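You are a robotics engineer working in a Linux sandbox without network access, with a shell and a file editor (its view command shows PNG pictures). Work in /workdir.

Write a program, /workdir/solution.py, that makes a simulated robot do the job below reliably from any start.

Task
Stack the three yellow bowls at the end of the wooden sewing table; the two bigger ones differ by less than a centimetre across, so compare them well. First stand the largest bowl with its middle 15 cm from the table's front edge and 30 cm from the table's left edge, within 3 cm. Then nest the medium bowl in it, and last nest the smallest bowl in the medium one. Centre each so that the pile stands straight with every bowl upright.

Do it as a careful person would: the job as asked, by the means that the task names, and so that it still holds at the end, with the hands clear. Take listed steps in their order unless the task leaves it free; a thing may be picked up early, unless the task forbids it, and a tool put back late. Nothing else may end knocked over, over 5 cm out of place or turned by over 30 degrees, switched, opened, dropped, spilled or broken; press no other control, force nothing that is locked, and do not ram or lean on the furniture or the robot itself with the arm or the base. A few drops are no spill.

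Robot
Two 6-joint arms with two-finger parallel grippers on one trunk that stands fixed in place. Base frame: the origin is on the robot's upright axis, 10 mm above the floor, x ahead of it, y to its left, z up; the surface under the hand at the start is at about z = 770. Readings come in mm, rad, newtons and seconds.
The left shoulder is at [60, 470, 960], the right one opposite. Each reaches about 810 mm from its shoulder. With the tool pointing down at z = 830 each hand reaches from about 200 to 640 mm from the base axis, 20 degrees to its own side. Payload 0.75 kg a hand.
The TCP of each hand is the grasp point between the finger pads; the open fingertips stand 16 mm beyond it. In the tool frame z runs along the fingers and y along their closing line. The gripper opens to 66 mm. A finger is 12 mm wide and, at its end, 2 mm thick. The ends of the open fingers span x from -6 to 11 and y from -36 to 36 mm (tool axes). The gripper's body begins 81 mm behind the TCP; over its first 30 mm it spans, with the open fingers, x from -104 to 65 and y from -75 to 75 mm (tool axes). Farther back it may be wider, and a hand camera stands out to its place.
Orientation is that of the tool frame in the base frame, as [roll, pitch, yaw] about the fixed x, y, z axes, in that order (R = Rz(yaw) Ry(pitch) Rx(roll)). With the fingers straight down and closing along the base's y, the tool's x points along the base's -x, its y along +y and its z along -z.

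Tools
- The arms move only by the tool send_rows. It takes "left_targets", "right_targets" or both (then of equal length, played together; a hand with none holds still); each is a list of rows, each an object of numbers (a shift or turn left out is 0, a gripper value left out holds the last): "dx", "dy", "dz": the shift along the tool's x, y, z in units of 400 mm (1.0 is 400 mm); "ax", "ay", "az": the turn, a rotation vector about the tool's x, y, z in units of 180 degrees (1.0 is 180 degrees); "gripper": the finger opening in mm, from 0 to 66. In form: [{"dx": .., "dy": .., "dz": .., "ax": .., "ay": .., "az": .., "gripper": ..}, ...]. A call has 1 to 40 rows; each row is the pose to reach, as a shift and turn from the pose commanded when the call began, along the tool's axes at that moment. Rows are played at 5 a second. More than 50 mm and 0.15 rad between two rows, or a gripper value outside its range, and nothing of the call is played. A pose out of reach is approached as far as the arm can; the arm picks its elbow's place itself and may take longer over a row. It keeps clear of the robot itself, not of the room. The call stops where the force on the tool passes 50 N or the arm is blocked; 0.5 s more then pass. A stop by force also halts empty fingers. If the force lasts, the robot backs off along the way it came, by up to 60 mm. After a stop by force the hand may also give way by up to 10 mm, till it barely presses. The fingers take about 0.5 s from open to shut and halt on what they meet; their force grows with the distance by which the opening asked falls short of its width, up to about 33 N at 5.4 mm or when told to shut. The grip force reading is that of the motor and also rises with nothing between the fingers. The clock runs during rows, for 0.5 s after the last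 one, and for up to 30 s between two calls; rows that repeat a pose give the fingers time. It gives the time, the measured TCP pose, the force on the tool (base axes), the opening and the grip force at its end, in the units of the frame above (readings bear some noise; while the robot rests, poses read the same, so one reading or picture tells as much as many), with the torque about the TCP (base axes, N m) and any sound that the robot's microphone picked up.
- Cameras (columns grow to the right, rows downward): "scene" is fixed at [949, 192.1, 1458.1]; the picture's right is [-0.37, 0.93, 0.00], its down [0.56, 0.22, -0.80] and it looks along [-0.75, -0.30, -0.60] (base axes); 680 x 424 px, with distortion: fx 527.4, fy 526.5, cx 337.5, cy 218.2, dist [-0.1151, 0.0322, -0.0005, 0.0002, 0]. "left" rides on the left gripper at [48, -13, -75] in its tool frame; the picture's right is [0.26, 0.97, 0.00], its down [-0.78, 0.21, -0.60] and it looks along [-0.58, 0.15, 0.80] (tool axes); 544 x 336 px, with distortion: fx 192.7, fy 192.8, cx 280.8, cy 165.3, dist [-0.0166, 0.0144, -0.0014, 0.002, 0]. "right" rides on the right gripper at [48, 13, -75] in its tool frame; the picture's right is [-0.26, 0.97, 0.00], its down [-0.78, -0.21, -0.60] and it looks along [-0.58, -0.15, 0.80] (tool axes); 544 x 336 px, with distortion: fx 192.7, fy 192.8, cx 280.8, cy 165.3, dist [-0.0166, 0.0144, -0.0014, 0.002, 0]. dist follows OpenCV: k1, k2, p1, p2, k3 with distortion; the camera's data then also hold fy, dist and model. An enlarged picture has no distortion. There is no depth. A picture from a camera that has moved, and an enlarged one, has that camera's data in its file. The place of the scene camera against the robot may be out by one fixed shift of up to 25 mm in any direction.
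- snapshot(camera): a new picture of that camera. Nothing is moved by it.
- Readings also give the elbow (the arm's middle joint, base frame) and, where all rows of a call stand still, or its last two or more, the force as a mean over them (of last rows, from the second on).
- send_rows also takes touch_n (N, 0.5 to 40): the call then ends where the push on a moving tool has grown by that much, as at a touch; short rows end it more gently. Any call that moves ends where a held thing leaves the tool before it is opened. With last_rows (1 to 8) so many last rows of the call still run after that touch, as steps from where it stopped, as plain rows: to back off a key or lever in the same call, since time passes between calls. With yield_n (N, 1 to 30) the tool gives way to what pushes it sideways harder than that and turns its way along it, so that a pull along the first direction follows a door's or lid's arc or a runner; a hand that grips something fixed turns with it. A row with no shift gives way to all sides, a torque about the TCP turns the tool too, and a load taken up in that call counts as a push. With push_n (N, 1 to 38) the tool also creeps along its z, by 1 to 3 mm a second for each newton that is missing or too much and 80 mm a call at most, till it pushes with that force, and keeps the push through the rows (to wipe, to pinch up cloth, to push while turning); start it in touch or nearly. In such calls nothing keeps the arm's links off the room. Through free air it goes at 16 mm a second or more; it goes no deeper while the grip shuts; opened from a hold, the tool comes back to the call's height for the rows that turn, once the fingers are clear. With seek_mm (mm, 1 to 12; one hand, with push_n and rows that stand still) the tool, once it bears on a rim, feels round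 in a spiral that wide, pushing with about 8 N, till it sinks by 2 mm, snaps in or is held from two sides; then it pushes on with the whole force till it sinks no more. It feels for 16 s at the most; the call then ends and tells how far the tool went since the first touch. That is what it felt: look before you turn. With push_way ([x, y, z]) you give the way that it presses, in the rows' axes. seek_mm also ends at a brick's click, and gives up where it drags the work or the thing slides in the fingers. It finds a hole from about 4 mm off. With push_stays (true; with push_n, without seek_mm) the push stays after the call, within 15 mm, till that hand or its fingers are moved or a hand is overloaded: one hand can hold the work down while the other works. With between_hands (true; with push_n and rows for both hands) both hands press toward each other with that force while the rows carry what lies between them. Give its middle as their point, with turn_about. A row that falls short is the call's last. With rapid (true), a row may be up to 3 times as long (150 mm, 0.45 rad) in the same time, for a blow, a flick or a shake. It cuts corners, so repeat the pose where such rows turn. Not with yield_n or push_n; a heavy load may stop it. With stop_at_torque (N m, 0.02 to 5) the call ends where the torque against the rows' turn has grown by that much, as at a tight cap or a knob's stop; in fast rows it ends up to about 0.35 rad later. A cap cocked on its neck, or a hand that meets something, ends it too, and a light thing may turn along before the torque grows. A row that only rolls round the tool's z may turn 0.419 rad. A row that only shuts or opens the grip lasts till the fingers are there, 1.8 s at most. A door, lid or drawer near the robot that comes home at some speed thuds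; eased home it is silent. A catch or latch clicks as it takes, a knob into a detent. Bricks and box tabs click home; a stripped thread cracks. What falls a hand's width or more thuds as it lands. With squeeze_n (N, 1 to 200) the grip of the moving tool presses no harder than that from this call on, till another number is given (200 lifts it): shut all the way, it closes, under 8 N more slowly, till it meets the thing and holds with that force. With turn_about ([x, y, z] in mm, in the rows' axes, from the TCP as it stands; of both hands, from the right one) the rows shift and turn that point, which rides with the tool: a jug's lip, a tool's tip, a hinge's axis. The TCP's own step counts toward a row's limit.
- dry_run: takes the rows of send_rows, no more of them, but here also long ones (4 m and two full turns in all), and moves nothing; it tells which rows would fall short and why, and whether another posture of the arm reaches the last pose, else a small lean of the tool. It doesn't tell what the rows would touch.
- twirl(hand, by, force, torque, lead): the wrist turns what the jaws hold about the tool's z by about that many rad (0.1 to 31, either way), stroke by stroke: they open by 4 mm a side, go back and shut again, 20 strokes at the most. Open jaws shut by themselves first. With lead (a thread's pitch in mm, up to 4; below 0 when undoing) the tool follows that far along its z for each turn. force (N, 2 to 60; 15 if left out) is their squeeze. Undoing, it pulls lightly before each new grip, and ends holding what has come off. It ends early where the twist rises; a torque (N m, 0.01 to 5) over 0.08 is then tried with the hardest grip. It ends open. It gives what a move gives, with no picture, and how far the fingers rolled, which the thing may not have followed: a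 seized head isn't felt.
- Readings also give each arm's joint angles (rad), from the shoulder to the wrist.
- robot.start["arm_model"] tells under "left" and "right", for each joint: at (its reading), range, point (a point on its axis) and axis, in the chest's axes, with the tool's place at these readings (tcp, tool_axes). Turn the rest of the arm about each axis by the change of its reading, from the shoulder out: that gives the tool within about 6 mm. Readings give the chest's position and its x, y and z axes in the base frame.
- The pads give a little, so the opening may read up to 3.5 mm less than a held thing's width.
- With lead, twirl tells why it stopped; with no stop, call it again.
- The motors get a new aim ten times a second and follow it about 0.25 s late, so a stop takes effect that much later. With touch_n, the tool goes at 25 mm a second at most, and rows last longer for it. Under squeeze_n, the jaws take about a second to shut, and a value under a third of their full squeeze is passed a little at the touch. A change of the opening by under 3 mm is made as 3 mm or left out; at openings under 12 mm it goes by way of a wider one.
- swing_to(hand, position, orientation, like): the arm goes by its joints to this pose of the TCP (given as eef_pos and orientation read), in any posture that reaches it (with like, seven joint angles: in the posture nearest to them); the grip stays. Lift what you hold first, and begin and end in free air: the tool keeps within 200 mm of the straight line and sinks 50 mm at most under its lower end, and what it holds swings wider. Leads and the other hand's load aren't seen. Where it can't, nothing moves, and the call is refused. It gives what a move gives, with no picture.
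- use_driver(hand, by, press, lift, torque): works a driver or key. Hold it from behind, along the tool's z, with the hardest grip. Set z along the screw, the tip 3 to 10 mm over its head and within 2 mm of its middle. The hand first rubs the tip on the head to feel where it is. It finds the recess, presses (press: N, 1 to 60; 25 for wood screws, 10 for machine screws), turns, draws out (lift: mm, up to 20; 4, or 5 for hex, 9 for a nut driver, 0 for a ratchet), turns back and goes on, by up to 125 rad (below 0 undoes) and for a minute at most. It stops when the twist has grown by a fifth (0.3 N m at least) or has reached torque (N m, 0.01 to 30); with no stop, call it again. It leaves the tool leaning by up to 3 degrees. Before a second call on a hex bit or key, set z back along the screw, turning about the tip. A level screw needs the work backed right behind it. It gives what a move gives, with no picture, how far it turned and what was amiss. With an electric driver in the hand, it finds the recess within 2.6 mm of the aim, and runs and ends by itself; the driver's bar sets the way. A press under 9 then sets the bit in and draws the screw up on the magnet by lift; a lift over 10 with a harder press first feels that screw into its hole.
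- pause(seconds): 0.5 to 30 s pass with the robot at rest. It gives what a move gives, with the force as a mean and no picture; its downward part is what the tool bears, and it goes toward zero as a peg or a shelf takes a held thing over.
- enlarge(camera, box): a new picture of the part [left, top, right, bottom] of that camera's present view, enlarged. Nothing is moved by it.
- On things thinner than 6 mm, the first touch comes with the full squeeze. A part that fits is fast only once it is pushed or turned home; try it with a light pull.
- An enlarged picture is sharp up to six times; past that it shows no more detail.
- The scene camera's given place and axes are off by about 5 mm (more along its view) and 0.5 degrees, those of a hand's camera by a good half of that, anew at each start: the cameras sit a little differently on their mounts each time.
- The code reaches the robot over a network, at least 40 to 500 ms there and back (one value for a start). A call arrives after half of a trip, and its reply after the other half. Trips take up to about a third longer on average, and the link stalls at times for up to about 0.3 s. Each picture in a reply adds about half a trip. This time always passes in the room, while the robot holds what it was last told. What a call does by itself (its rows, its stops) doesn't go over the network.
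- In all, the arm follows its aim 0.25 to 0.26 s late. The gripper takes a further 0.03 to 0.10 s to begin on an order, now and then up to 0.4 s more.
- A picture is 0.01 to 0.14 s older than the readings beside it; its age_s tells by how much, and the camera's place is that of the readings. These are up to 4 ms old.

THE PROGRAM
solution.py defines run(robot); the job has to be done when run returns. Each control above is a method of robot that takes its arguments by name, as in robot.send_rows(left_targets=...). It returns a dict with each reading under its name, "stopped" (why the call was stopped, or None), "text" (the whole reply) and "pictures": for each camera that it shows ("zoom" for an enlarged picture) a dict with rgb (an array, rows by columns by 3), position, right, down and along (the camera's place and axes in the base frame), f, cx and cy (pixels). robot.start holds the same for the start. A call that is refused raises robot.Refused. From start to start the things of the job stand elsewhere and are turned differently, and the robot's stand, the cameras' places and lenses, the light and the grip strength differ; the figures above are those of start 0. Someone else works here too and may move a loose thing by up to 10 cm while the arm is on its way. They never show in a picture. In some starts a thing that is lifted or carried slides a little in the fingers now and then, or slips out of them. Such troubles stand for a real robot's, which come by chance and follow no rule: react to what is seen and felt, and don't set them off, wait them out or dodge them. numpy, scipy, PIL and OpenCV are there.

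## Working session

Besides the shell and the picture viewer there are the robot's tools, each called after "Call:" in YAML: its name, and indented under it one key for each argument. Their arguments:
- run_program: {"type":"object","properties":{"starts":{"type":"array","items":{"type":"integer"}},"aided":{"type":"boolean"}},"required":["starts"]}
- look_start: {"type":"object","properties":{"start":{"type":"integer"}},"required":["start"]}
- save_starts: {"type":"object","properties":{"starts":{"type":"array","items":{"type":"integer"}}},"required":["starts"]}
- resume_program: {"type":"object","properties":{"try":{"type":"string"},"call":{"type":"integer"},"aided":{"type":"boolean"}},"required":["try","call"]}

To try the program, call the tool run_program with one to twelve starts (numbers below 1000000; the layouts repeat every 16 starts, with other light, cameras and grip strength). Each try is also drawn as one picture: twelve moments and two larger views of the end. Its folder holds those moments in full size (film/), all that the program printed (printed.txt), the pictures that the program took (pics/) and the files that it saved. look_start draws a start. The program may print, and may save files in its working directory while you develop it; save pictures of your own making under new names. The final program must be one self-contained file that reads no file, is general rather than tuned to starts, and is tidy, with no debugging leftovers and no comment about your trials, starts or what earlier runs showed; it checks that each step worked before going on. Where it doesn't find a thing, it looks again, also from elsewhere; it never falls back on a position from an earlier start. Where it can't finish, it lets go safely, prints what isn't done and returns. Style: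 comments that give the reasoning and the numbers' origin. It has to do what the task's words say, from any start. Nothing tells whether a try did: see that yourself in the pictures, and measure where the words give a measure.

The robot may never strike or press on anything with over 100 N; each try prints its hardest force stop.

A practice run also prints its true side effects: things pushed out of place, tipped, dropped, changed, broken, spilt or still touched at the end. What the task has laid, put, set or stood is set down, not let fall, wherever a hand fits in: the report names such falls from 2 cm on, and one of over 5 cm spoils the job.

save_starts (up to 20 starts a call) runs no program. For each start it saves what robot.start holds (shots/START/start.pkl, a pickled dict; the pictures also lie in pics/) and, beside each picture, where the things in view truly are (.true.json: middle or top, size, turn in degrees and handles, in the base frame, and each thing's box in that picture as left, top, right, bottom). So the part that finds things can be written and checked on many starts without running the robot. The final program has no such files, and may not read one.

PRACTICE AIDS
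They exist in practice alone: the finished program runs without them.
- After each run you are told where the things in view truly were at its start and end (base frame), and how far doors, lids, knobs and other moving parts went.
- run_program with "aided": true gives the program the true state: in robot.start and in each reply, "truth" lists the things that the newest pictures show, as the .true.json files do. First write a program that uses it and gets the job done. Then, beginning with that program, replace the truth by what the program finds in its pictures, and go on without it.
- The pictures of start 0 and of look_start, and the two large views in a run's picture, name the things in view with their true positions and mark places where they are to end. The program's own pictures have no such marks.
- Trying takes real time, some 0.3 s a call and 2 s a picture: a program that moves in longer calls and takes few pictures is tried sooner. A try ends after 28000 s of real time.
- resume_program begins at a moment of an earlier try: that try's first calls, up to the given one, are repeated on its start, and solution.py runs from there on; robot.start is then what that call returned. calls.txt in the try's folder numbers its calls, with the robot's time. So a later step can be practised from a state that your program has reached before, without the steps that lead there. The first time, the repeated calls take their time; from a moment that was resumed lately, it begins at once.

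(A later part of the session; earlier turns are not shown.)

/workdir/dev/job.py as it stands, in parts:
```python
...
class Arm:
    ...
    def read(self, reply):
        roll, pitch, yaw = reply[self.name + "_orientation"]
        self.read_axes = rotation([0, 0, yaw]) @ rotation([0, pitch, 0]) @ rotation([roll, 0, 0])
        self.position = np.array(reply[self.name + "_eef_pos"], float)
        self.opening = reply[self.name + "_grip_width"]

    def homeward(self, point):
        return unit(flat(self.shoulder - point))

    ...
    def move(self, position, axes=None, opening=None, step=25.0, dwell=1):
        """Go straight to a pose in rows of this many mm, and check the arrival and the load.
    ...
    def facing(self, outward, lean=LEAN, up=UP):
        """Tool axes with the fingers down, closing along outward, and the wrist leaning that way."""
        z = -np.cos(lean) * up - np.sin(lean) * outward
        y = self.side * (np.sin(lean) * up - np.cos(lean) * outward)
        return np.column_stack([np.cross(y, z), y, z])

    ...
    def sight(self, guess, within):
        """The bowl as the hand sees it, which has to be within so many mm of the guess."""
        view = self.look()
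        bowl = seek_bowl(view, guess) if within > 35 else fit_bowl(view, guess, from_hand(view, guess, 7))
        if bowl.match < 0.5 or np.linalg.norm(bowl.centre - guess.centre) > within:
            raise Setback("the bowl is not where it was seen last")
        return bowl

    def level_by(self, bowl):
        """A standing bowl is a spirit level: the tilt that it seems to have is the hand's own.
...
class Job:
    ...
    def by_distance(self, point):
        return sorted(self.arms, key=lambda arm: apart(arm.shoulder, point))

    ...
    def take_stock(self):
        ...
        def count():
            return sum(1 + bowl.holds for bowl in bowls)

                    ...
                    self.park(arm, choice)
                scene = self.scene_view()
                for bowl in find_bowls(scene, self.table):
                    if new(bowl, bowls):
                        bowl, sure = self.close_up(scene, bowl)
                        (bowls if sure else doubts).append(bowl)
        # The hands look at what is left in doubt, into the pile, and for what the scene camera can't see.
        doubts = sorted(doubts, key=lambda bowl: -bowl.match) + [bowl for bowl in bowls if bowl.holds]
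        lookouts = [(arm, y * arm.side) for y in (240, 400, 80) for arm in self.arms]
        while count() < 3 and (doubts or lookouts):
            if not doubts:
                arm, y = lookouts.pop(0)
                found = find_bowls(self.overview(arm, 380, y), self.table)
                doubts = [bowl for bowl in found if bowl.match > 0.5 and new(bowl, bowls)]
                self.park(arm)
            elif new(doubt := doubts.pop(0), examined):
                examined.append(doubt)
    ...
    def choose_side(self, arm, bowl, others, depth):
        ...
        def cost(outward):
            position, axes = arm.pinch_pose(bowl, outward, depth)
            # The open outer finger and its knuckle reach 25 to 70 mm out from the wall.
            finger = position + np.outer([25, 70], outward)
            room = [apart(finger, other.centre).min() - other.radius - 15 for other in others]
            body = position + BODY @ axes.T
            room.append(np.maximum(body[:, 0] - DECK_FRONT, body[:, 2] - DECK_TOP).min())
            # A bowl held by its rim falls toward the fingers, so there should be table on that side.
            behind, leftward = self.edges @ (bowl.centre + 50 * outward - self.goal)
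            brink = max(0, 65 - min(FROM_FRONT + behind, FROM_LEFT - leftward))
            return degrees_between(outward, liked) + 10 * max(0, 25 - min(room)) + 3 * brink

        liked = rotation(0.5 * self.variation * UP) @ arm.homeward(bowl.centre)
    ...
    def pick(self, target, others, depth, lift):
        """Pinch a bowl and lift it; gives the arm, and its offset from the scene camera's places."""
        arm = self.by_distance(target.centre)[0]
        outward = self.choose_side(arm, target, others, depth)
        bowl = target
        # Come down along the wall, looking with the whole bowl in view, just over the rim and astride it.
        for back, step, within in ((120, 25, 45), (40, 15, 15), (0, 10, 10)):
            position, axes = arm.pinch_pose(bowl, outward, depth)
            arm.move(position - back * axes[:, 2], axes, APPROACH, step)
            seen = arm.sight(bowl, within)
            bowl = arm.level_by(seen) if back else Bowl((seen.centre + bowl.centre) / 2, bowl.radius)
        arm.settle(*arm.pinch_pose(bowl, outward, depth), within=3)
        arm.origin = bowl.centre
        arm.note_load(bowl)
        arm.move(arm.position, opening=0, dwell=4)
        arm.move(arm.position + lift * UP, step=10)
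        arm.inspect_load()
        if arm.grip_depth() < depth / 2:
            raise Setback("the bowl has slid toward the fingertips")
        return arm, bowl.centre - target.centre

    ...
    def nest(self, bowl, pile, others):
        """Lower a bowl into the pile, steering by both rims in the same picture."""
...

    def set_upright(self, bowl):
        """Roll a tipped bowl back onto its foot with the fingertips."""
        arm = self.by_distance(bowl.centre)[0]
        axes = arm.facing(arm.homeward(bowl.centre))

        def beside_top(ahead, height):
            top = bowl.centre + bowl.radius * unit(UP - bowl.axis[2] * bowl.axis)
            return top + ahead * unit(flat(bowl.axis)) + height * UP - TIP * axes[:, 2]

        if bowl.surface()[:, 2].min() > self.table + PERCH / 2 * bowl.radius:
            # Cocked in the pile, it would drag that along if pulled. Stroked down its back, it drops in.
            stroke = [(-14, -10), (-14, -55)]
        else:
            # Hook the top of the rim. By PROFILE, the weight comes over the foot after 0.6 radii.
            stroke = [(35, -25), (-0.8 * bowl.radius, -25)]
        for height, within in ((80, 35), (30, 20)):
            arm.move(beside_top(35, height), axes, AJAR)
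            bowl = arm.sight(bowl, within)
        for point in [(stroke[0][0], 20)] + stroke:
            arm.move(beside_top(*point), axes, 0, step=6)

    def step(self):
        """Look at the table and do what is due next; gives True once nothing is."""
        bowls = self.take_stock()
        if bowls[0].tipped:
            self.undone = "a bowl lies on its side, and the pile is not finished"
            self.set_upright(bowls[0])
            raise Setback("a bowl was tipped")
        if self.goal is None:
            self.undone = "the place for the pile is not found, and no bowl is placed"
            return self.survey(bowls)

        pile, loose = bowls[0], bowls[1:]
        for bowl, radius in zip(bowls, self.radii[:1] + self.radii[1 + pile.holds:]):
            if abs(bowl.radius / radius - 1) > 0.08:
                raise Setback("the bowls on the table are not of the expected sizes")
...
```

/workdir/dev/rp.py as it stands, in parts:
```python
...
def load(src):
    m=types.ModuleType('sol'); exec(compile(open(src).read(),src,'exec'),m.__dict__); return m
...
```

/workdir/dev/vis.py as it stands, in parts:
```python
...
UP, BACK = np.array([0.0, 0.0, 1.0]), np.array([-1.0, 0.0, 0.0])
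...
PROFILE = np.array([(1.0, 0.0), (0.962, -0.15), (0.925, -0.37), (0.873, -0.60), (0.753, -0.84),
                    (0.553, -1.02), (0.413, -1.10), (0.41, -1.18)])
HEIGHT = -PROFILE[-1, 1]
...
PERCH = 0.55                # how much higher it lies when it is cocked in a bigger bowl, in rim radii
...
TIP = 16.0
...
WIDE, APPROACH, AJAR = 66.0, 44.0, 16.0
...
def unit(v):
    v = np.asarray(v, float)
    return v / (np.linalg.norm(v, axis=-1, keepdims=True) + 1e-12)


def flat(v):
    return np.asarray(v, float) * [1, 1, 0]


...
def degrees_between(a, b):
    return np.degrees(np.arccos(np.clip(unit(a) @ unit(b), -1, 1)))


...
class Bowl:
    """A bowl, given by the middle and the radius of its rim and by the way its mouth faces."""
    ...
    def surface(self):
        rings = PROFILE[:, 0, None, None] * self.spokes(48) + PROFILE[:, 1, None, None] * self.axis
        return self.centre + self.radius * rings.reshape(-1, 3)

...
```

```bash
cd /workdir && cat dev/vis.py
```

```text
"""Stand the largest of three bowls at a given place on the table and nest the other two in it.

Seeing: the bowls share one shape, so the outline of that shape is fitted to the pictures. The
scene camera compares their sizes, hand and scene cameras together find the table's corner, and the
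hand cameras steer the last centimetres, since the arms' own readings are some millimetres out.

Handling: the bowls are wider than the gripper opens, so each is pinched by its wall.

Every step starts from a fresh look at the table and does whatever is due next. That look is also
the check of the step before, and it deals with a bowl that has been moved or has slipped.

Lengths are in mm, and in the base frame unless said otherwise.
"""
import cv2
import numpy as np
from scipy.ndimage import gaussian_filter1d, maximum_filter1d
from scipy.optimize import least_squares

UP, BACK = np.array([0.0, 0.0, 1.0]), np.array([-1.0, 0.0, 0.0])

# The task's place for the pile, from the table's front and left edges.
FROM_FRONT, FROM_LEFT = 150.0, 300.0
# How far off a pile of one, two and three bowls may stand before it is set right. The task allows
# 30 mm; a good 10 are kept for the error of the place itself, and each nesting may nudge it by 4.
LEEWAY = (10.0, 14.0, 18.0)

# The bowls' silhouette from rim to foot, as (radius, height), in rim radii. Sizes are measured.
PROFILE = np.array([(1.0, 0.0), (0.962, -0.15), (0.925, -0.37), (0.873, -0.60), (0.753, -0.84),
                    (0.553, -1.02), (0.413, -1.10), (0.41, -1.18)])
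HEIGHT = -PROFILE[-1, 1]
WALL = 0.045                # thickness at the rim, in rim radii
LEAN = np.radians(14)       # of the wall below the rim: the first stretch of PROFILE
TIPPED = np.radians(54)     # tilt of a bowl that lies on its belly and the edge of its foot
PERCH = 0.55                # how much higher it lies when it is cocked in a bigger bowl, in rim radii
FLOORS = (0.13, 0.195)      # foot of the nested medium and small bowl over the table, in large radii

# The gripper in tool axes. The fingertips stand TIP beyond the TCP; FINGER and KNUCKLE are hulls
# round one shut finger, as the hand's camera shows it.
TIP = 16.0
FINGER = np.array([(6, 0, 16), (6, 2, 16), (-6, 0, 16), (22, 15, -35), (-19, 0, -50), (22, 0, -50)])
KNUCKLE = np.array([(21, 5, -38), (21, 36, -38), (28, 5, -52), (28, 38, -52), (-30, 5, -60), (0, 70, -70)])
BODY = np.array([(-104, 0, -81), (-35, 75, -81), (35, 75, -81), (-35, -75, -81), (35, -75, -81)])
DECK_FRONT, DECK_TOP = 180.0, 890.0     # the plate that carries the arms

# Finger openings: all the way; 20 mm of play on either side of a wall; just clear of a wall.
WIDE, APPROACH, AJAR = 66.0, 44.0, 16.0
# How far below the rim the fingertips pinch: as deep as the wall is straight; less for a bowl that
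# goes into another, where the outer finger is in the way; on the full pile, above the small rim.
DEEP, SHALLOW, BRIM = 26.0, 19.0, 8.0
# Carrying heights: clear of flat things on the table; just off the table, for a short way.
LIFT, SKIM = 30.0, 8.0


class Setback(Exception):
    """A step did not go as planned; the job goes on from a fresh look."""


# ------------------------------------------------------------------------------------ geometry

def unit(v):
    v = np.asarray(v, float)
    return v / (np.linalg.norm(v, axis=-1, keepdims=True) + 1e-12)


def flat(v):
    return np.asarray(v, float) * [1, 1, 0]


def apart(a, b):
    """Distance as seen from above."""
    return np.linalg.norm(flat(a - b), axis=-1)


def distance_to_segment(points, a, b):
    share = np.clip((points - a) @ (b - a) / ((b - a) @ (b - a) + 1e-9), 0, 1)
    return np.linalg.norm(points - a - np.multiply.outer(share, b - a), axis=-1)


def rotation(vector):
    return cv2.Rodrigues(np.asarray(vector, float))[0]


def rotation_vector(matrix):
    return cv2.Rodrigues(np.ascontiguousarray(matrix))[0].ravel()


def degrees_between(a, b):
    return np.degrees(np.arccos(np.clip(unit(a) @ unit(b), -1, 1)))


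def turn_onto(a, b):
    """The least rotation that takes direction a to direction b."""
    return rotation(unit(np.cross(a, b)) * np.radians(degrees_between(a, b)))


def square_to(axis):
    """Two unit vectors at right angles to the axis and to each other."""
    a = unit(np.cross(axis, [1, 0, 0] if abs(axis[0]) < 0.8 else [0, 1, 0]))
    return a, np.cross(axis, a)


class Bowl:
    """A bowl, given by the middle and the radius of its rim and by the way its mouth faces."""

    def __init__(self, centre, radius, axis=UP):
        self.centre, self.radius, self.axis = np.array(centre, float), float(radius), unit(axis)
        self.holds = 0      # bowls nested in it
        # Of a bowl fitted to a picture: the share of its outline in view, the share of that which
        # lies on an edge, and the fit's merit, by which rival fits are compared.
        self.seen = self.match = self.score = 0.0

    @property
    def middle(self):
        return self.centre - HEIGHT / 2 * self.radius * self.axis

    @property
    def tipped(self):
        return degrees_between(self.axis, UP) > np.degrees(TIPPED) / 2

    def spokes(self, count):
        a, b = square_to(self.axis)
        angles = np.arange(count)[:, None] * 2 * np.pi / count
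        return np.cos(angles) * a + np.sin(angles) * b

    def surface(self):
        rings = PROFILE[:, 0, None, None] * self.spokes(48) + PROFILE[:, 1, None, None] * self.axis
        return self.centre + self.radius * rings.reshape(-1, 3)

    def changed(self, change):
        """The bowl after a change: shift (3 numbers), rotation vector (3) and relative growth (1)."""
        return Bowl(self.centre + change[:3], self.radius * (1 + change[6]), rotation(change[3:6]) @ self.axis)


# A fit may vary a bowl along "freedoms": changes, each as large as one standard deviation.

def shifts(*vectors):
    return [np.r_[v, 0, 0, 0, 0] for v in vectors]


def turns(bowl, pivot, degrees, axes=np.eye(3)):
    return [np.r_[np.cross(w, bowl.centre - pivot), w, 0] for w in np.radians(degrees) * np.asarray(axes)]


def on_table(bowl, growth):
    """A bowl that stands on the table may slide, and grow upward by this share."""
    return shifts([10, 0, 0], [0, 10, 0]) + [growth * np.r_[0, 0, HEIGHT * bowl.radius, 0, 0, 0, 1]]


def from_hand(view, bowl, spread):
    """A hand's camera is some mm and about 3 degrees from where it is read; the bowl seems as far out."""
    freedoms = shifts(*spread * np.eye(3)) + turns(bowl, view.position, 3)
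    return freedoms + (turns(bowl, bowl.middle, 10, [UP]) if bowl.tipped else [])


# -------------------------------------------------------------------------------------- seeing

class View:
    """A picture with its camera. Colours are logarithms, so that shade leaves "yellow" unchanged."""

    def __init__(self, picture, wood=None):
        self.position = np.array(picture["position"], float)
        self.axes = np.array([picture[k] for k in ("right", "down", "along")], float)
        self.focal = np.array([picture["f"], picture.get("fy", picture["f"])])
        self.middle = np.array([picture["cx"], picture["cy"]])
        self.distortion = picture.get("dist", np.zeros(5))
        colour = np.log(cv2.GaussianBlur(np.float32(picture["rgb"]), (0, 0), 0.7) + 12)
        light = 0.25 * colour[..., 0] + 0.75 * colour[..., 1]
        self.maps = np.dstack([light - colour[..., 2], light, np.ones_like(light)])
        self.size = np.array(light.shape[::-1])
        self.wood, self.wood_light = wood, None

    def project(self, points):
        local = (np.asarray(points, float) - self.position) @ self.axes.T
        depth = np.maximum(local[..., 2], 1.0)
        x, y = local[..., 0] / depth, local[..., 1] / depth
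        k1, k2, p1, p2, k3 = self.distortion
        # The limits keep points far outside the picture from folding back into it.
        r2 = np.minimum(x * x + y * y, 4.0)
        radial = 1 + r2 * (k1 + r2 * (k2 + r2 * k3)) + 2 * np.clip(p1 * y + p2 * x, -0.02, 0.02)
        return np.stack([x * radial + p2 * r2, y * radial + p1 * r2], -1) * self.focal + self.middle

    def sample(self, points):
        """Yellowness, brightness and visibility at a two-dimensional array of points in the room."""
        pixels = np.float32(np.clip(self.project(points), -1e4, 1e4))
        values = cv2.remap(self.maps, pixels, None, cv2.INTER_LINEAR)
        return values[..., 0], values[..., 1], values[..., 2] > 0.99

    def learn_wood(self, table):
        """Take the table's colour, against the camera's cast, from the stretch within the arms' reach."""
        grid = np.stack(np.meshgrid(np.arange(320, 620, 15.0), np.arange(-500, 220, 15.0), [table]), -1)
        yellow, light, seen = self.sample(grid[:, :, 0])
        if not seen.any():
            raise Setback("the table is not in view")
        bright = seen & (light > np.median(light[seen]) - 0.3)      # leaves out arms and shadows
        self.wood, self.wood_light = np.percentile(yellow[bright], 40), np.median(light[bright])

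    def hide(self, points, margin):
        """Count what lies behind the hull of these points, and so many pixels round it, as unseen."""
        hull = cv2.convexHull(np.int32(np.clip(self.project(points), -1e4, 1e4)))
        seen = self.maps[..., 2].copy()
        cv2.fillConvexPoly(seen, hull, 0)
        cv2.polylines(seen, [hull], True, 0, 2 * margin)
        self.maps = np.dstack([self.maps[..., :2], seen])


def outline(bowl, eye, count=72):
    """Evenly spaced points of the bowl's silhouette as seen from the eye, and their outward normals."""
    sight = unit(bowl.centre - eye)
    surface = bowl.surface()
    rays = surface - eye
    image = rays @ np.transpose(square_to(sight)) / np.maximum(rays @ sight, 1.0)[:, None]
    hull = cv2.convexHull(np.float32(image), returnPoints=False).ravel()
    loop = surface[np.append(hull, hull[0])]
    lengths = np.linalg.norm(np.cross(np.diff(loop, axis=0), unit(loop[1:] - eye)), axis=1)
    way = np.append(0, np.cumsum(lengths))
    marks = (np.arange(count) + 0.5) * way[-1] / count
    side = np.searchsorted(way, marks) - 1
    points = np.stack([np.interp(marks, way, loop[:, k]) for k in range(3)], 1)
    normals = unit(np.cross(loop[side] - eye, loop[side + 1] - eye))
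    return points, normals * np.sign(normals @ (eye - surface.mean(0)))[:, None]


def near_rim(bowl, eye, count=72):
    """The stretch of rim that crosses the silhouette: points, normals and the rim's apparent width."""
    spokes = bowl.spokes(count)
    points = bowl.centre + bowl.radius * (1 - WALL / 2) * spokes
    back = unit(eye - points)
    keep = ((back * (spokes - np.tan(LEAN) * bowl.axis)).sum(1) > 0.1) & (back @ bowl.axis > 0.1)
    normals = unit(np.cross(np.cross(bowl.axis, spokes), back))
    return points[keep], normals[keep], (normals * spokes).sum(1)[keep] * WALL * bowl.radius


def evidence(view, bowl, offsets):
    """How much (0 to 1) the picture looks like a bowl's edge at these offsets across its outline.

    Gives the outline's points and normals, and that strength and the visibility for each offset.
    """
    def across(points, normals, shift):
        return view.sample(points[:, None] + (offsets + shift[:, None])[..., None] * normals[:, None])

    def pixel(points):
        return np.linalg.norm(points - view.position, axis=1) / view.focal[0]

    def usual_yellow(*distances):
        yellow, _, seen = view.sample(edge + np.multiply.outer(distances, edge_normals))
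        return np.median(np.append(yellow[seen], view.wood))

    def rate(step, yellow):
        return np.maximum(step, 0) / (np.abs(step) + 0.45 * contrast) * np.clip(3 * (yellow - wood) / contrast, 0, 1)

    # Bowl and wood may be much alike, so steps are rated against their contrast at this very place.
    # The limits keep the grey floor from passing for wood, and the wood's grain for an edge.
    edge, edge_normals = outline(bowl, view.position)
    wood = np.clip(usual_yellow(10, 20), view.wood - 0.12, view.wood)
    contrast = np.clip(usual_yellow(-10, -20) - wood, 0.2, 0.45)

    # The silhouette is where the yellow ends; an edge with more yellow beyond it counts less.
    gap = np.maximum(1.5 * pixel(edge), 0.8)
    y_in, l_in, seen_in = across(edge, edge_normals, -gap)
    y_out, l_out, seen_out = across(edge, edge_normals, gap)
    within = np.maximum(y_in, across(edge, edge_normals, -gap - 4)[0])
    beyond = np.maximum(across(edge, edge_normals, gap + 1.5)[0], across(edge, edge_normals, gap + 3)[0])
    strength = rate(y_in - y_out + 0.4 * np.abs(l_in - l_out), within)
    strength *= 1 - 0.4 * np.clip((beyond - wood) / np.maximum(within - wood, 0.1), 0, 1)
    seen = seen_in & seen_out

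    # The near rim is a pale line between the outside and the inside of the bowl.
    rim, rim_normals, width = near_rim(bowl, view.position)
    if len(rim):
        gap = np.maximum(2.0 * pixel(rim), width)
        (y0, l0, s0), (y1, l1, _), (y2, l2, s2) = (across(rim, rim_normals, k * gap) for k in (-1, 0, 1))
        inner, outer = (l1 - y1) - (l0 - y0), (l1 - y1) - (l2 - y2)
        ridge = np.minimum(0.6 * inner + 0.4 * outer, 3 * np.minimum(inner, outer) + contrast / 3)
        strength = np.vstack([strength, rate(ridge, np.maximum(y0, y2))])
        seen = np.vstack([seen, s0 & s2])
    return np.vstack([edge, rim]), np.vstack([edge_normals, rim_normals]), strength * seen, seen


def fit_bowl(view, guess, freedoms):
    """Vary the guess along its freedoms until its outline lies on the picture's edges."""
    freedoms = np.transpose(freedoms)
    count = freedoms.shape[1]
    state, spread = np.zeros(count), np.eye(count)
    draws = np.vstack([np.zeros(count), np.random.default_rng(0).normal(size=(600, count))])
    # Coarse to fine, down to the 2 mm by which the rims are out of round.
    for blur in (5.0, 3.5, 2.5, 1.8, 1.8):
        bowl = guess.changed(freedoms @ state)
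        offsets = np.arange(-8 * blur, 8 * blur, 0.5)
        points, normals, strength, seen = evidence(view, bowl, offsets)
        levers = points - bowl.centre
        slope = np.c_[normals, np.cross(levers, normals), (levers * normals).sum(1)] @ freedoms
        peaks = strength * (strength == maximum_filter1d(strength, 9, axis=1)) * (strength > 0.15)
        rows = np.arange(len(points))
        step = np.zeros(count)
        if blur > 2:
            # The best of many scattered poses, so as not to catch on the nearest false edge.
            merit = gaussian_filter1d(maximum_filter1d(peaks, int(2 * blur) * 2 + 1, axis=1), blur, axis=1)
            steps = draws @ np.linalg.cholesky(spread).T
            columns = np.clip((steps @ slope.T - offsets[0]) * 2, 0, len(offsets) - 1).astype(int)
            step = steps[np.argmax(merit[rows, columns].sum(1) - 0.25 * ((state + steps) ** 2).sum(1))]
        for _ in range(8):
            # Least squares, each point being drawn to the strong edges near it.
            miss = offsets - (slope @ step)[:, None]
            pull = peaks ** 2 * np.exp(-0.5 * (miss / blur) ** 2)
            total = pull.sum(1) + 1e-9
            weight = total / (total + 0.05) / (2 * blur) ** 2
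            gradient = slope.T @ (weight * (pull * miss).sum(1) / total) - state - step
            step = step + np.linalg.solve(slope.T @ (slope * weight[:, None]) + np.eye(count), gradient)
        state = state + step
        spread = np.linalg.inv(slope.T @ slope / len(slope) / (0.7 * blur) ** 2 + np.eye(count))
    bowl = guess.changed(freedoms @ state)
    visible = seen[rows, np.abs(miss).argmin(1)]
    bowl.seen = visible.mean()
    if visible.sum() > 5:
        bowl.match = ((peaks * (np.abs(miss) < 2.8)).max(1) > 0.25)[visible].mean()
        bowl.score = (peaks * np.exp(-0.5 * (miss / 2.5) ** 2)).max(1)[visible].mean() - 0.004 * state @ state
    return bowl


def round_patches(view, table):
    """First guesses: places over the table where a disc of a bowl's size is yellow and its border is not."""
    xs, ys, radii = (a.ravel() for a in np.meshgrid(np.arange(200, 700, 10), np.arange(-560, 460, 10), [54, 63, 72]))
    sink = 0.3 * radii      # seen aslant, the silhouette's middle lies about this far below the rim's
    middles = np.c_[xs, ys, table + HEIGHT * radii - sink]
    sight = unit(middles - view.position)
    a = unit(np.cross(sight, view.axes[0]))
    angles = np.arange(20)[:, None] * np.pi / 10
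    rings = (np.cos(angles) * a[:, None] + np.sin(angles) * np.cross(sight, a)[:, None]) * radii[:, None, None]

    def level(share):
        yellow, _, seen = view.sample(middles[:, None] + share * rings)
        return np.clip((yellow - view.wood - 0.05) / 0.2, 0, 1) * seen

    score = (0.7 * level(0.8) + 0.3 * level(0.6) - 0.7 * level(1.15)).mean(1)
    patches = []
    while score.max() > 0.35 and len(patches) < 6:
        best = np.argmax(score)
        patches.append(Bowl(middles[best] + sink[best] * UP, radii[best]))
        score[apart(middles, middles[best]) < radii[best] + 25] = 0
    return patches


def patterned(view, bowl):
    """Whether the yellow is broken up from point to point, as on checked cloth."""
    rings = bowl.centre + bowl.radius * np.array([0.5, 0.65, 0.8])[:, None, None] * bowl.spokes(90)
    yellow, _, seen = view.sample(rings)
    ripple = np.abs(yellow - (np.roll(yellow, 2, 1) + np.roll(yellow, -2, 1)) / 2)
    return not seen.any() or np.median(ripple[seen]) > 0.12 * (np.median(yellow[seen]) - view.wood)


def find_bowls(view, table):
    """All that may be a bowl on a table of this height, fitted as if it stood upright."""
    fits = [fit_bowl(view, patch, on_table(patch, 0.08)) for patch in round_patches(view, table)]
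    return [bowl for bowl in fits if bowl.match > 0.3 and not patterned(view, bowl)]


def count_nested(view, pile, small_radius):
    """How many bowls sit in this one, told by the dark gaps between the rims, and whether they are surely straight.

    Within 2 mm the brightness rises by 0.4 to 0.7 from a gap to a rim, and by under 0.05 on a plain wall.
    """
    def rises(points):
        light = view.sample(points)[1]
        return light[:, 4:] - light[:, :-4]

    spokes = pile.spokes(72)
    facing = spokes @ unit(flat(view.position - pile.centre))
    # A seated medium bowl's rim stands about 5 mm over the large one's, with a sharp dark line between
    # them on the near side. Where the bowl is cocked, the line fades softly into its belly.
    near = pile.centre + pile.radius * (1 - WALL) * spokes[facing > 0.35, None]
    rise = rises(near + np.arange(-7, 13, 0.5)[:, None] * UP)
    line = np.median(np.minimum(np.maximum.accumulate(-rise, 1), rise).max(1))
    if line < 0.1:
        return 0, True
    # The small bowl sinks out of sight on the near side. If it is level and centred, its rim ends
    # against the dark gap all round the far side, within 8 mm of where it is due.
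    centre = pile.centre + (HEIGHT * (small_radius - pile.radius) + FLOORS[1] * pile.radius) * UP
    rise = rises(centre + (small_radius - np.arange(-9, 9, 0.5))[:, None] * spokes[facing < 0.1, None])
    return 1 + int(np.percentile(rise.max(1), 20) > 0.25), line > 0.35


def seek_bowl(view, guess):
    """Fit a standing bowl in a hand's picture, where it may appear as much as its own width from the guess."""
    patches = round_patches(view, guess.centre[2] - HEIGHT * guess.radius)
    fits = [guess] + [Bowl(guess.centre + flat(patch.centre - guess.centre), guess.radius)
                      for patch in patches if apart(patch.centre, guess.centre) < 2 * guess.radius]
    for spread in (12, 5):
        fits = [fit_bowl(view, fit, from_hand(view, fit, spread)) for fit in fits]
    return max(fits, key=lambda fit: fit.score * min(fit.seen, 0.6))


def match_bowls(view, bowls):
    """Pairs of (as seen, as known) for those known bowls that a hand's picture shows well."""
    pairs = [(seek_bowl(view, bowl), bowl) for bowl in bowls if unit(bowl.centre - view.position) @ view.axes[2] > 0.45]

    def distance(bowl):
        return np.linalg.norm(bowl.centre - view.position)

    # A big bowl taken for the small one, or the other way round, would seem a quarter nearer or farther.
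    return [(seen, bowl) for seen, bowl in pairs
            if seen.match > 0.6 and seen.seen > 0.55 and abs(distance(seen) / distance(bowl) - 1) < 0.12]


def reconcile(eye, views, matches):
    """Make the hands' views and the scene camera at the eye agree about the bowls.

    Corrects the views, and gives the scale about the eye and the shift that the scene camera's
    findings need. The weights are the stated errors: the scene camera's place up to 25 mm (12 on
    each axis), a hand's 5 mm and 2.5 degrees; a fit is good to 1.5 mm across its line of sight,
    4 % along it and 2.5 degrees.
    """
    def misfits(x):
        scale, shift = 1 + x[0], x[1:4]
        terms = [x[:1] / 0.03, shift / 12]
        for view, pairs, (offset, turn) in zip(views, matches, x[4:].reshape(-1, 2, 3)):
            terms += [offset / 5, turn / np.radians(2.5)]
            for seen, known in pairs:
                ray = scale * rotation(turn) @ (seen.centre - view.position)
                miss = view.position + offset + ray - (eye + shift + scale * (known.centre - eye))
                terms += [np.cross(miss, unit(ray)) / 1.5, [miss @ ray / (ray @ ray) / 0.04],
                          (rotation(turn) @ seen.axis - UP) / np.radians(2.5)]
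        return np.concatenate(terms)

    x = least_squares(misfits, np.zeros(4 + 6 * len(views))).x
    for view, (offset, turn) in zip(views, x[4:].reshape(-1, 2, 3)):
        view.position, view.axes = view.position + offset, view.axes @ rotation(turn).T
    return 1 + x[0], x[1:4]


def find_corner(view, table, bowls):
    """The table's front left corner, the table's x and y axes, and the length seen of the shorter edge."""
    for bowl in bowls:
        if unit(bowl.centre - view.position) @ view.axes[2] > 0.3:
            view.hide(bowl.surface(), 3)
    # In the plane of the table top, mark where 24 mm of wood end, in front of all bowls or left of them.
    xs, ys = np.meshgrid(np.arange(150, 720, 2.0), np.arange(-300, 560, 2.0), indexing="ij")
    grid = np.dstack([xs, ys, np.full_like(xs, table)])
    in_front, to_left = xs < min(b.centre[0] for b in bowls), ys > max(b.centre[1] for b in bowls)
    borders = []
    for axis, (outward, border) in enumerate(((np.array([-4, 0, 0]), in_front), (np.array([0, 4, 0]), to_left))):
        (y_in, l_in, seen_in), (y_out, l_out, seen_out) = view.sample(grid - outward), view.sample(grid + outward)
        step = y_in - y_out + 0.4 * np.abs(l_in - l_out)
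        border &= seen_in & seen_out & (step > 0.15) & (step == maximum_filter1d(step, 7, axis=axis))
        for inward in (2, 4, 6):
            yellow, light, _ = view.sample(grid - inward * outward)
            border &= (yellow > view.wood - 0.2) & (light > view.wood_light - 0.5)
        borders.append(grid[border])

    def best_line(points, normal):
        """Offset and length of the fullest line; a point stands for 2 mm, and the blur leaves a fifth."""
        votes = gaussian_filter1d(np.histogram(points @ normal, np.arange(-500.5, 1000))[0] * 10.0, 2)
        return np.argmax(votes) - 500, votes.max()

    # The two edges are at right angles, and the robot faces the table to within 20 degrees.
    axes = max((rotation(yaw * UP).T[:2] for yaw in np.radians(np.arange(-20, 20, 0.25))),
               key=lambda normals: sum(length for _, length in map(best_line, borders, normals)))
    lines = list(map(best_line, borders, axes))
    corner = table * UP
    for axis, (offset, _), sign in zip(axes, lines, (-1, 1)):
        # From beyond an edge, the wood ends at the underside of the 30 mm thick top.
        overhang = max(sign * (view.position @ axis - offset), 0)
        corner = corner + axis * (offset - sign * overhang * 30 / (view.position[2] - table))
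    return corner, axes, min(length for _, length in lines)
```

```bash
cd /workdir && sed -n 255,330p dev/job.py; cat dev/wrap.py; cat dev/mk.sh dev/summ.py dev/mkrun.py dev/few.py dev/drop.py dev/lg.sh
```

```text
        place = sorted(places, key=clearance, reverse=True)[choice]
        # First up, over a cocked bowl (170 mm), and a little homeward, for a stretched arm's sake.
        rise = self.table + 210 - arm.position[2]
        if rise > 15:
            arm.move(arm.position + rise * (UP + 0.3 * arm.homeward(arm.position)), step=15)
        if np.linalg.norm(place - arm.position) > 30 or degrees_between(arm.axes[:, 1], axes[:, 1]) > 20:
            arm.move(place, axes, WIDE)

    def scene_view(self):
        view = View(self.robot.snapshot(camera="scene")["pictures"]["scene"])
        view.position += self.scene_shift
        view.learn_wood(self.table)
        return view

    def close_up(self, scene, bowl):
        """A bowl as measured in an enlarged picture, and whether it is beyond doubt.

        That tells radii a few tenths of a millimetre apart.
        """
        pixels = scene.project(bowl.surface())
        half = min(0.85 * np.ptp(pixels, axis=0).max() / scene.size[1], 0.5) * scene.size
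        middle = np.clip((pixels.max(0) + pixels.min(0)) / 2, half, scene.size - half)
        box = np.r_[middle - half, middle + half].astype(int).tolist()
        view = View(self.robot.enlarge(camera="scene", box=box)["pictures"]["zoom"], scene.wood)
        view.position += self.scene_shift
        bowl = fit_bowl(view, bowl, on_table(bowl, 0.04))
        bowl.holds, straight = count_nested(view, bowl, self.radii[2]) if self.radii else (0, True)
        return bowl, straight and bowl.match > 0.8

    def overview(self, arm, x, y):
        """A picture from high up, looking between the open fingers along the table toward the other arm."""
        axes = arm.facing(BACK, 0, unit([0, -0.1 * arm.side, 1]))
        arm.move(np.array([x, y, self.table + 370]), axes, WIDE)
        return arm.look(self.table)

    def examine(self, doubt):
        """Look down on what may be a bowl; from aslant, one on its side can pass for a standing one."""
        arms = [arm for arm in self.by_distance(doubt.centre) if arm.reaches(*arm.viewing_pose(doubt, 170))]
        if not arms:
            return None
        arm = arms[len(self.setbacks) % len(arms)]
        arm.move(*arm.viewing_pose(doubt, 170), WIDE)
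        view = arm.look(self.table)
        self.park(arm)
        patches = [patch for patch in round_patches(view, self.table) if apart(patch.centre, doubt.centre) < 70]
        foot = flat((patches + [doubt])[0].centre) + self.table * UP
        # A hand can't tell the two big bowls apart. With a size between theirs, the other one decides.
        sizes = [np.mean(self.radii[:2]), self.radii[2]] if self.radii else [doubt.radius]
        lying = np.cos(TIPPED) * UP + np.sin(TIPPED) * doubt.spokes(12)
        # Whether it stands or lies on the table, the middle of its round belly is 0.8 radii up.
        attitudes = [(UP, 0.8)] + [(axis, height) for axis in lying for height in (0.8, 0.8 + PERCH)]
        fits = guesses = [Bowl(foot + size * (height * UP + (HEIGHT - 0.8) * axis), size, axis)
                          for size in sizes for axis, height in attitudes]
        for spread in (12, 5):
            fits = [fit_bowl(view, fit, from_hand(view, fit, spread)) for fit in fits]
        # A wrong size fits as well, but at a wrong height.
        bowl = fits[np.argmax([fit.score - abs(fit.centre - guess.centre)[2] / 400 for fit, guess in zip(fits, guesses)])]
        if bowl.match < 0.75 or bowl.seen < 0.5 or patterned(view, bowl):
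            return None
        # Of a standing bowl, the scene camera has the better measure, if it got the size right.
        if not bowl.tipped and doubt.match > 0.55 and abs(doubt.radius / bowl.radius - 1) < 0.07:
            bowl.centre, bowl.holds = doubt.centre, doubt.holds
        return bowl

    def take_stock(self):
        """The bowls on the table, the pile or else the largest first; or one that is tipped, alone."""
        def new(bowl, known):
            return all(apart(bowl.centre, other.centre) > other.radius + 20 for other in known)

        def count():
            return sum(1 + bowl.holds for bowl in bowls)

        # An arm may hide a bowl, or part of one: look again with the arms elsewhere.
        bowls, doubts, examined = [], [], []
        for choice in range(3):
            if count() < 3:


# ---------------- development wrapper ----------------
import pickle, sys, traceback
np.set_printoptions(precision=1, suppress=True, linewidth=200)
LOG = []; FITS = []; STATE = {'T': {}, 'n': 0, 'r': None, 'cam': None}
class Spy:
    def __init__(s, robot):
        s._r = robot; s.start = robot.start; s.Refused = robot.Refused; s._rec('start', {}, robot.start)
    def _rec(s, name, kw, r):
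        d = dict(r); d['pictures'] = {c: {k: v for k, v in p.items() if k != 'rgb'} for c, p in (r.get('pictures') or {}).items()}
        LOG.append((name, kw, d)); STATE['n'] = len(LOG) - 1
        if 'left_eef_pos' in r: STATE['r'] = r
        if d['pictures']:
            STATE['cam'] = list(d['pictures'])[0]
            if r.get('truth'):
                for t in r['truth']:
                    if t['name'].endswith('bowl'):
                        o = STATE['T'].get(t['name'])
                        if o is None or o['centre'] != t['centre'] or o['tilt'] != t['tilt']:
                            print(f"      TRUE {t['name'][0]} {np.array(t['centre']).astype(int)} tilt {t['tilt']} foot {t['centre'][2]-t['size'][2]/2:.0f} R {(t['size'][0]+t['size'][1])/4}")
                        STATE['T'][t['name']] = t
        if name == 'send_rows':
            h = 'left' if 'left_targets' in kw else 'right'
            f = sys._getframe(2); tgt = f.f_locals.get('position')
            who = '<'.join(x.name for x in traceback.extract_stack()[-4:-6:-1])
            print(f"{STATE['n']:3d} t{r['t']:.0f} {h[0]} {who} n{len(kw[h+'_targets'])} at {np.array(r[h+'_eef_pos']).round().astype(int)} err {np.array(r[h+'_eef_pos'])-tgt if tgt is not None else ''} w{r[h+'_grip_width']} F{np.array(r[h+'_contact_force']).round().astype(int)}", r['stopped'] or '', 'REACH' if 'out of reach' in r['text'] else '', [l for l in r['text'].split('\n') if 'sound' in l.lower() or 'thud' in l] or '')
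    def __getattr__(s, name):
        f = getattr(s._r, name)
        def call(**kw):
            r = f(**kw); s._rec(name, kw, r); return r
        return call
_fit = fit_bowl
def fit_bowl(view, guess, freedoms, *a, **kw):
    b = _fit(view, guess, freedoms, *a, **kw)
    f = sys._getframe(1)
    while f.f_code.co_name.startswith('<'): f = f.f_back
    who = f.f_code.co_name
    FITS.append(dict(n=STATE['n'], who=who, view=view, guess=guess, fit=b, pos=view.position.copy(), axes=view.axes.copy(), freedoms=freedoms, T=dict(STATE['T'])))
    s = ''
    if STATE['T']:
        mid = b.centre - b.axis * (HEIGHT * b.radius / 2 - 0.75)
        t = min(STATE['T'].values(), key=lambda t: np.linalg.norm(mid - t['centre']) + 15 * abs((t['size'][0] + t['size'][1]) / 4 - b.radius))
        s = f"{t['name'][0]} err {mid - t['centre']}"
    if who not in ('find_bowls', 'seek_bowl', 'examine'):
        print(f"   {STATE['n']:3d} fit {who} {b.centre} R{b.radius:.1f} tilt {np.degrees(b.axis[:2])} d {b.centre-guess.centre} m{b.match:.2f} s{b.seen:.2f}", s)
    return b
_run = run
def run(robot):
    real = getattr(robot, 'replay', None) is not True
    keep = sys.stdout
    if real: sys.stdout = open('log.txt', 'w')
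    try: _run(Spy(robot))
    except Exception: print(traceback.format_exc())
    if real:
        sys.stdout.close(); sys.stdout = keep
        pickle.dump(LOG, open('log.pkl', 'wb'))
        print(''.join(l for l in open('log.txt') if l[0].isalpha())[-600:])
_survey = Job.survey
def _s(self, *a, **k):
    r = _survey(self, *a, **k); print('SURVEY goal', self.goal, 'radii', np.array(self.radii), 'shift', self.scene_shift); return r
Job.survey = _s
_fc = find_corner
def find_corner(*a):
    r = _fc(*a); print('      corner goal', r[0] + 150 * r[1][0] - 300 * r[1][1], round(r[2])); return r
_il = Arm.inspect_load
def inspect_load(self, *a, **k):
    r = _il(self, *a, **k); print(f'      depth {self.grip_depth():.0f}'); return r
Arm.inspect_load = inspect_load
_vi = View.__init__
def _v(self, picture, *a, **k):
    _vi(self, picture, *a, **k); self.rgb = picture['rgb']
View.__init__ = _v
_rel = Arm.release
def release(self):
    if STATE['T']: self.robot.snapshot(camera=self.name)
    return _rel(self)
Arm.release = release
_ts = Job.take_stock
def _t(self):
    r = _ts(self); print('      stock', [(b.centre[:2].round().astype(int).tolist(), round(b.radius, 1), b.holds, bool(b.tipped)) for b in r]); return r
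Job.take_stock = _t
_sb = seek_bowl
def seek_bowl(v, g):
    b = _sb(v, g); print(f"   {STATE['n']:3d} fit seek {b.centre} R{b.radius:.1f} tilt {np.degrees(b.axis[:2])} d {b.centre-g.centre} m{b.match:.2f} s{b.seen:.2f}"); return b
_ex = Job.examine
def _e(self, g):
    b = _ex(self, g); print("    examine None") if b is None else print(f"   {STATE['n']:3d} fit examine {b.centre} R{b.radius:.1f} axis {100*b.axis} d {b.centre-g.centre} m{b.match:.2f} s{b.seen:.2f}"); return b
Job.examine = _e
cd /workdir/dev && cat vis.py job.py wrap.py > ../solution.py && python3 -m py_compile ../solution.py && rm -rf ../__pycache__
import pickle,re,glob,sys,numpy as np
np.set_printoptions(precision=0,suppress=True,linewidth=200)
G=pickle.load(open('/workdir/dev/goals.pkl','rb'))
num=lambda s:np.array([float(x) for x in re.findall(r'-?\d+\.?\d*',s)])
I=lambda v:'('+','.join(str(int(round(x))) for x in v)+')'
for n in sys.argv[1:]:
  for d in sorted(glob.glob(f'/workdir/runs/{int(n):03d}_start*'),key=lambda d:int(d.split('start')[-1])):
    s=int(d.split('start')[-1]); g=G[s%16][0]; L=open(d+'/log.txt').read().split('\n')
    o=[f'{s}:']; T={}; est=None; falls=[]; piles=[]; ge=None; sb=[]; rel=None
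    for l in L:
        w=l.split()
        if not w: continue
        if w[0]=='SURVEY': est=num(l)[:3]; o.append(f'L/M {num(l)[3]/num(l)[4]:.3f}')
        elif w[0]=='TRUE':
            v=num(l)
            if rel and w[1] in rel and abs(rel[w[1]][2]-v[2])>2: falls.append(f'{w[1]}{rel[w[1]][2]-v[2]:.0f}/{rel[w[1]][3]:.0f}°')
            T[w[1]]=v
        elif len(w)>3 and w[3].startswith('release') and not rel: rel=dict(T)
        elif w[0]=='stock' and rel: rel=None; piles.append(I(T['l'][:2]-g[:2]))
        elif 'fit' in w and w[2] in('stack','take_stock','close_up') and ' l err' in l and (piles or rel) and ge is None: ge=est-g-num(l.split('err')[1]); o.append('goal'+I(ge[:2]))
        elif l[0].isalpha() and not l.startswith('Done'): sb.append(re.sub(r'.*\): ','',l.replace('Setback: the ',''))[:30])
    o+=['pile']+piles+['fall']+falls
    if T: o+=['end',f"{np.linalg.norm(T['l'][:2]-g[:2]):.0f}"]+[I([np.linalg.norm(T[k][:2]-T['l'][:2]),T[k][3]]) for k in 'ms']
    print(*o,sb or '')
# usage: mkrun.py run:start [pre.py] ; builds a solution that goes on with the job from a resumed moment
import pickle,re,sys,numpy as np
from rp import rundir
d=rundir(sys.argv[1]); L=pickle.load(open(d+'/log.pkl','rb')); yaw=pickle.load(open('goals.pkl','rb'))[int(d.split('start')[-1])%16][1]
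v=[float(x) for x in re.findall(r'-?\d+\.?\d*',[l for l in open(d+'/log.txt') if l.startswith('SURVEY')][0])]
pre=open(sys.argv[2]).read() if len(sys.argv)>2 else ''
open('../solution.py','w').write(''.join(open(f).read() for f in('vis.py','job.py','wrap.py'))+f'''
MODEL={L[0][2]['arm_model']!r}
_ji=Job.__init__
def _j(s,robot):
    _ji(s,robot); s.goal=np.array({v[:3]}); s.table=s.goal[2]; s.radii={v[3:6]}; s.scene_shift=np.array({v[6:9]}); s.edges=rotation({float(yaw)}*UP).T[:2]
    s.watched=[s.goal+[x,y,50] for x,y in((0,0),(0,190),(-80,-200),(80,-190))]
Job.__init__=_j
_lk=Arm.look
Arm.look=lambda s,table=None:_lk(s,{v[2]} if s.wood is None else table)
{pre}
_r2=run
def run(robot):
    st=dict(robot.pause(seconds=0.5)); st['arm_model']=MODEL; st['pictures']=robot.snapshot(camera='scene')['pictures']
    class R:
        start=st; replay=None
        def __getattr__(s,n): return getattr(robot,n)
    _r2(R())
''')
_range=range
def range(*a): return _range(8) if a==(24,) else _range(*a)
_step=Job.step
def _first(s):
    Job.step=_step; arm=s.arms[HAND]
    arm.move(arm.position + BACKOFF * unit([0.55, 0.84 * arm.side, 0]) + 8 * UP)
    s.robot.send_rows(**{arm.name + '_targets': [dict(gripper=10)] * 5})
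Job.step=_first
# usage: lg.sh run:start from to [drop-regex]
d=/workdir/runs/$(printf %03d ${1%%:*})_start${1##*:}
awk -v a=$2 -v b=$3 '$1~/^[0-9]+$/{n=$1} n>=a&&n<=b' $d/log.txt | grep -Ev "${4:-^$}" | sed 's/ F\[[^]]*\]//' | tr -s ' ' | cut -c1-125
```

```bash
cd /workdir && ls runs | tail -12; grep -E "TRUE|examine|stock|Setback" runs/026_start28/log.txt | head -14; python3 - <<'E'
import pickle
L=pickle.load(open('/workdir/runs/017_start28/log.pkl','rb'))
m=L[0][2]['arm_model']['right']; print(m['range'])
E
```

```text
019_start20
019_start21
019_start22
019_start23
019_start24
019_start25
021_start28
022_start28
023_start28
024_start28
025_start28
026_start28
      TRUE l [370 -25 830] tilt 0 foot 786 R 73.5
      TRUE m [377 -11 880] tilt 47 foot 838 R 69.75
      TRUE s [ 288 -182  819] tilt 0 foot 786 R 56.25
  1 t99 l park<take_stock n16 at [ 320  441 1047] err [-0.4  0.7  3.7] w65.9 F[10 -2  1]   
  5 t104 l park<take_stock n12 at [ 150  233 1039] err [ 0.3  3.2 -4.3] w65.9 F[-2 11 -6]   
  6 t107 r park<take_stock n12 at [ 151 -232 1043] err [ 1.2 -1.6 -0.2] w65.7 F[ -3 -11  -5]   
  9 t113 l park<take_stock n18 at [ 248  638 1034] err [-2.5 -2.5 -9.3] w65.9 F[-7 -8 -6]   
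 10 t117 r park<take_stock n18 at [ 249 -638 1034] err [-0.8  2.3 -8.5] w65.7 F[-8  8 -5]   
 15 t124 r examine<_e n22 at [ 303 -123 1042] err [  0.8  -1.8 -10.7] w65.7 F[ -9 -13  -7]   
 17 t128 r park<examine n14 at [ 322 -438 1045] err [2.  1.7 2.4] w65.7 F[-8  0 -4]   
    17 fit examine [365.6 -37.3 892.6] R73.6 axis [-33.7 -65.4  67.7] d [ -4.7 -13.3  20.8] m0.97 s0.89
      stock [([366, -37], 73.6, 0, True)]
Setback: a bowl was tipped.
 25 t147 l park<take_stock n10 at [ 320  442 1041] err [ 0.3  1.7 -1.5] w65.9 F[-11   3  -6]   
[[-3.05433, 3.05433], [-1.81514, 1.22173], [0.0, 0.0], [0.03491, 3.10669], [-3.05433, 3.05433], [-1.8326, 2.19911], [-3.05433, 3.05433]]
```

```bash
cd /workdir/dev && cp job.py old/job_ctx5.py && cp vis.py old/vis_ctx5.py && python3 - <<'E'
s=open('job.py').read()
def rep(a,b):
    global s
    assert s.count(a)==1,a
    s=s.replace(a,b)
rep('''            bowl = arm.level_by(seen) if back else Bowl((seen.centre + bowl.centre) / 2, bowl.radius)
''','''            if back:
                bowl = seen if seen.tipped else arm.level_by(seen)
        bowl.centre = (bowl.centre + seen.centre) / 2
''')
rep('''            return degrees_between(outward, liked) + 10 * max(0, 25 - min(room)) + 3 * brink
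''','''            sunk = max(0, outward @ bowl.axis * bowl.radius)    # a cocked bowl's low side is inside the pile
            return degrees_between(outward, liked) + 10 * max(0, 25 - min(room)) + 3 * brink + 10 * sunk
''')
a=s.index('    def set_upright'); b=s.index('    def step(self)')
s=s[:a]+'''    def reseat(self, bowl):
        """Take out a bowl that lies cocked in the pile, and nest it anew; pushed, it would drag the pile along."""
        large, medium, small = self.radii
        pile = Bowl(flat(bowl.middle) + (self.table + HEIGHT * large) * UP, large)
        pile.holds, bowl.radius = (1, small) if bowl.radius < medium else (0, medium)
        self.nest(bowl, pile, [pile])

    def set_upright(self, bowl):
        """Roll a bowl that lies on the table back onto its foot, by hooking the top of its rim."""
        arm = self.by_distance(bowl.centre)[0]
        axes = arm.facing(arm.homeward(bowl.centre))

        def beside_top(ahead, height):
            top = bowl.centre + bowl.radius * unit(UP - bowl.axis[2] * bowl.axis)
            return top + ahead * unit(flat(bowl.axis)) + height * UP - TIP * axes[:, 2]

        for height, within in ((80, 35), (30, 20)):
            arm.move(beside_top(35, height), axes, AJAR)
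            bowl = arm.sight(bowl, within)
        # By PROFILE, the weight comes over the foot after 0.6 radii.
        for point in ((35, 20), (35, -25), (-0.8 * bowl.radius, -25)):
            arm.move(beside_top(*point), axes, 0, step=6)

'''+s[b:]
rep('''            self.set_upright(bowls[0])
            raise''','''            perched = bowls[0].surface()[:, 2].min() > self.table + PERCH / 2 * bowls[0].radius
            if perched and self.radii:
                self.reseat(bowls[0])
            else:
                self.set_upright(bowls[0])
            raise''')
rep("for y in (240, 400, 80) for arm","for y in (240, 400) for arm")
open('job.py','w').write(s)
E
python3 mkrun.py 17:28 few.py
```

```text
(no output)
```

Call:
resume_program:
  try: "024_start28"
  call: 63
  aided: true

```text
start 28: the program ran to its end; ended at 383 s after 161 calls; force stops 1, the hardest at 50 N; side effects: none; picture: runs/027_start28/film.png
truly, at the start (base frame, mm): large bowl middle [445.0, -220.0, 830.0], turned 90.0 degrees; medium bowl middle [351.0, 174.0, 828.0], turned 154.0 degrees; small bowl middle [288.0, -182.0, 819.0], turned 176.0 degrees; marking chalk middle [536.0, -231.0, 790.0], turned -131.0 degrees; coat button middle [555.0, -289.0, 788.0], turned 113.0 degrees; pattern weight middle [555.0, -330.0, 805.0], turned 90.0 degrees; pattern weight middle [575.0, -390.0, 805.0], turned 90.0 degrees; pattern weight middle [555.0, -450.0, 805.0], turned 90.0 degrees; hem piece middle [552.0, -28.0, 786.0], its own corners [[635.0, -102.0, 786.0], [639.0, 36.0, 787.0], [472.0, 43.0, 787.0], [468.0, -94.0, 787.0]], 100% lying open; hand crank machine crank middle [775.0, -335.0, 992.0], turned to 0.0 degrees (shut 0.0, open 360.0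)
truly, at the end (base frame, mm): large bowl middle [372.0, -22.0, 830.0], turned 121.0 degrees; medium bowl middle [372.0, -22.0, 837.0], turned 146.0 degrees; small bowl middle [374.0, -19.0, 833.0], turned 116.0 degrees; pattern weight middle [555.0, -450.0, 805.0], turned 90.0 degrees; pattern weight middle [555.0, -330.0, 805.0], turned 90.0 degrees; pattern weight middle [575.0, -390.0, 805.0], turned 90.0 degrees; coat button middle [555.0, -289.0, 788.0], turned 113.0 degrees; marking chalk middle [536.0, -231.0, 790.0], turned -131.0 degrees; tracing sheet middle [574.0, -610.0, 786.0], its own corners [[664.0, -681.0, 786.0], [665.0, -541.0, 786.0], [485.0, -540.0, 786.0], [484.0, -680.0, 786.0]], 100% lying open
truly, parts that move: hand crank machine crank turns from 0 (shut) to 360 (open) degrees: 0 at the start, 0 to 0 on the way, 0 at the end; hand crank machine bobbin drawer slides from 0 (shut) to 55 (open) mm: 0 at the start, 0 to 0 on the way, 0 at the end
Setback: the right arm fell short (stopped in row 3 (right hand): the force on the tool passed its limit at 50 N (the readings are from after the stop); the commanded pose is now the measured one).
Setback: the bowl is not where it was seen last.
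Setback: the bowl is not in the fingers.
Setback: the bowl has slid toward the fingertips.
Done: the three bowls stand nested at their place.
```

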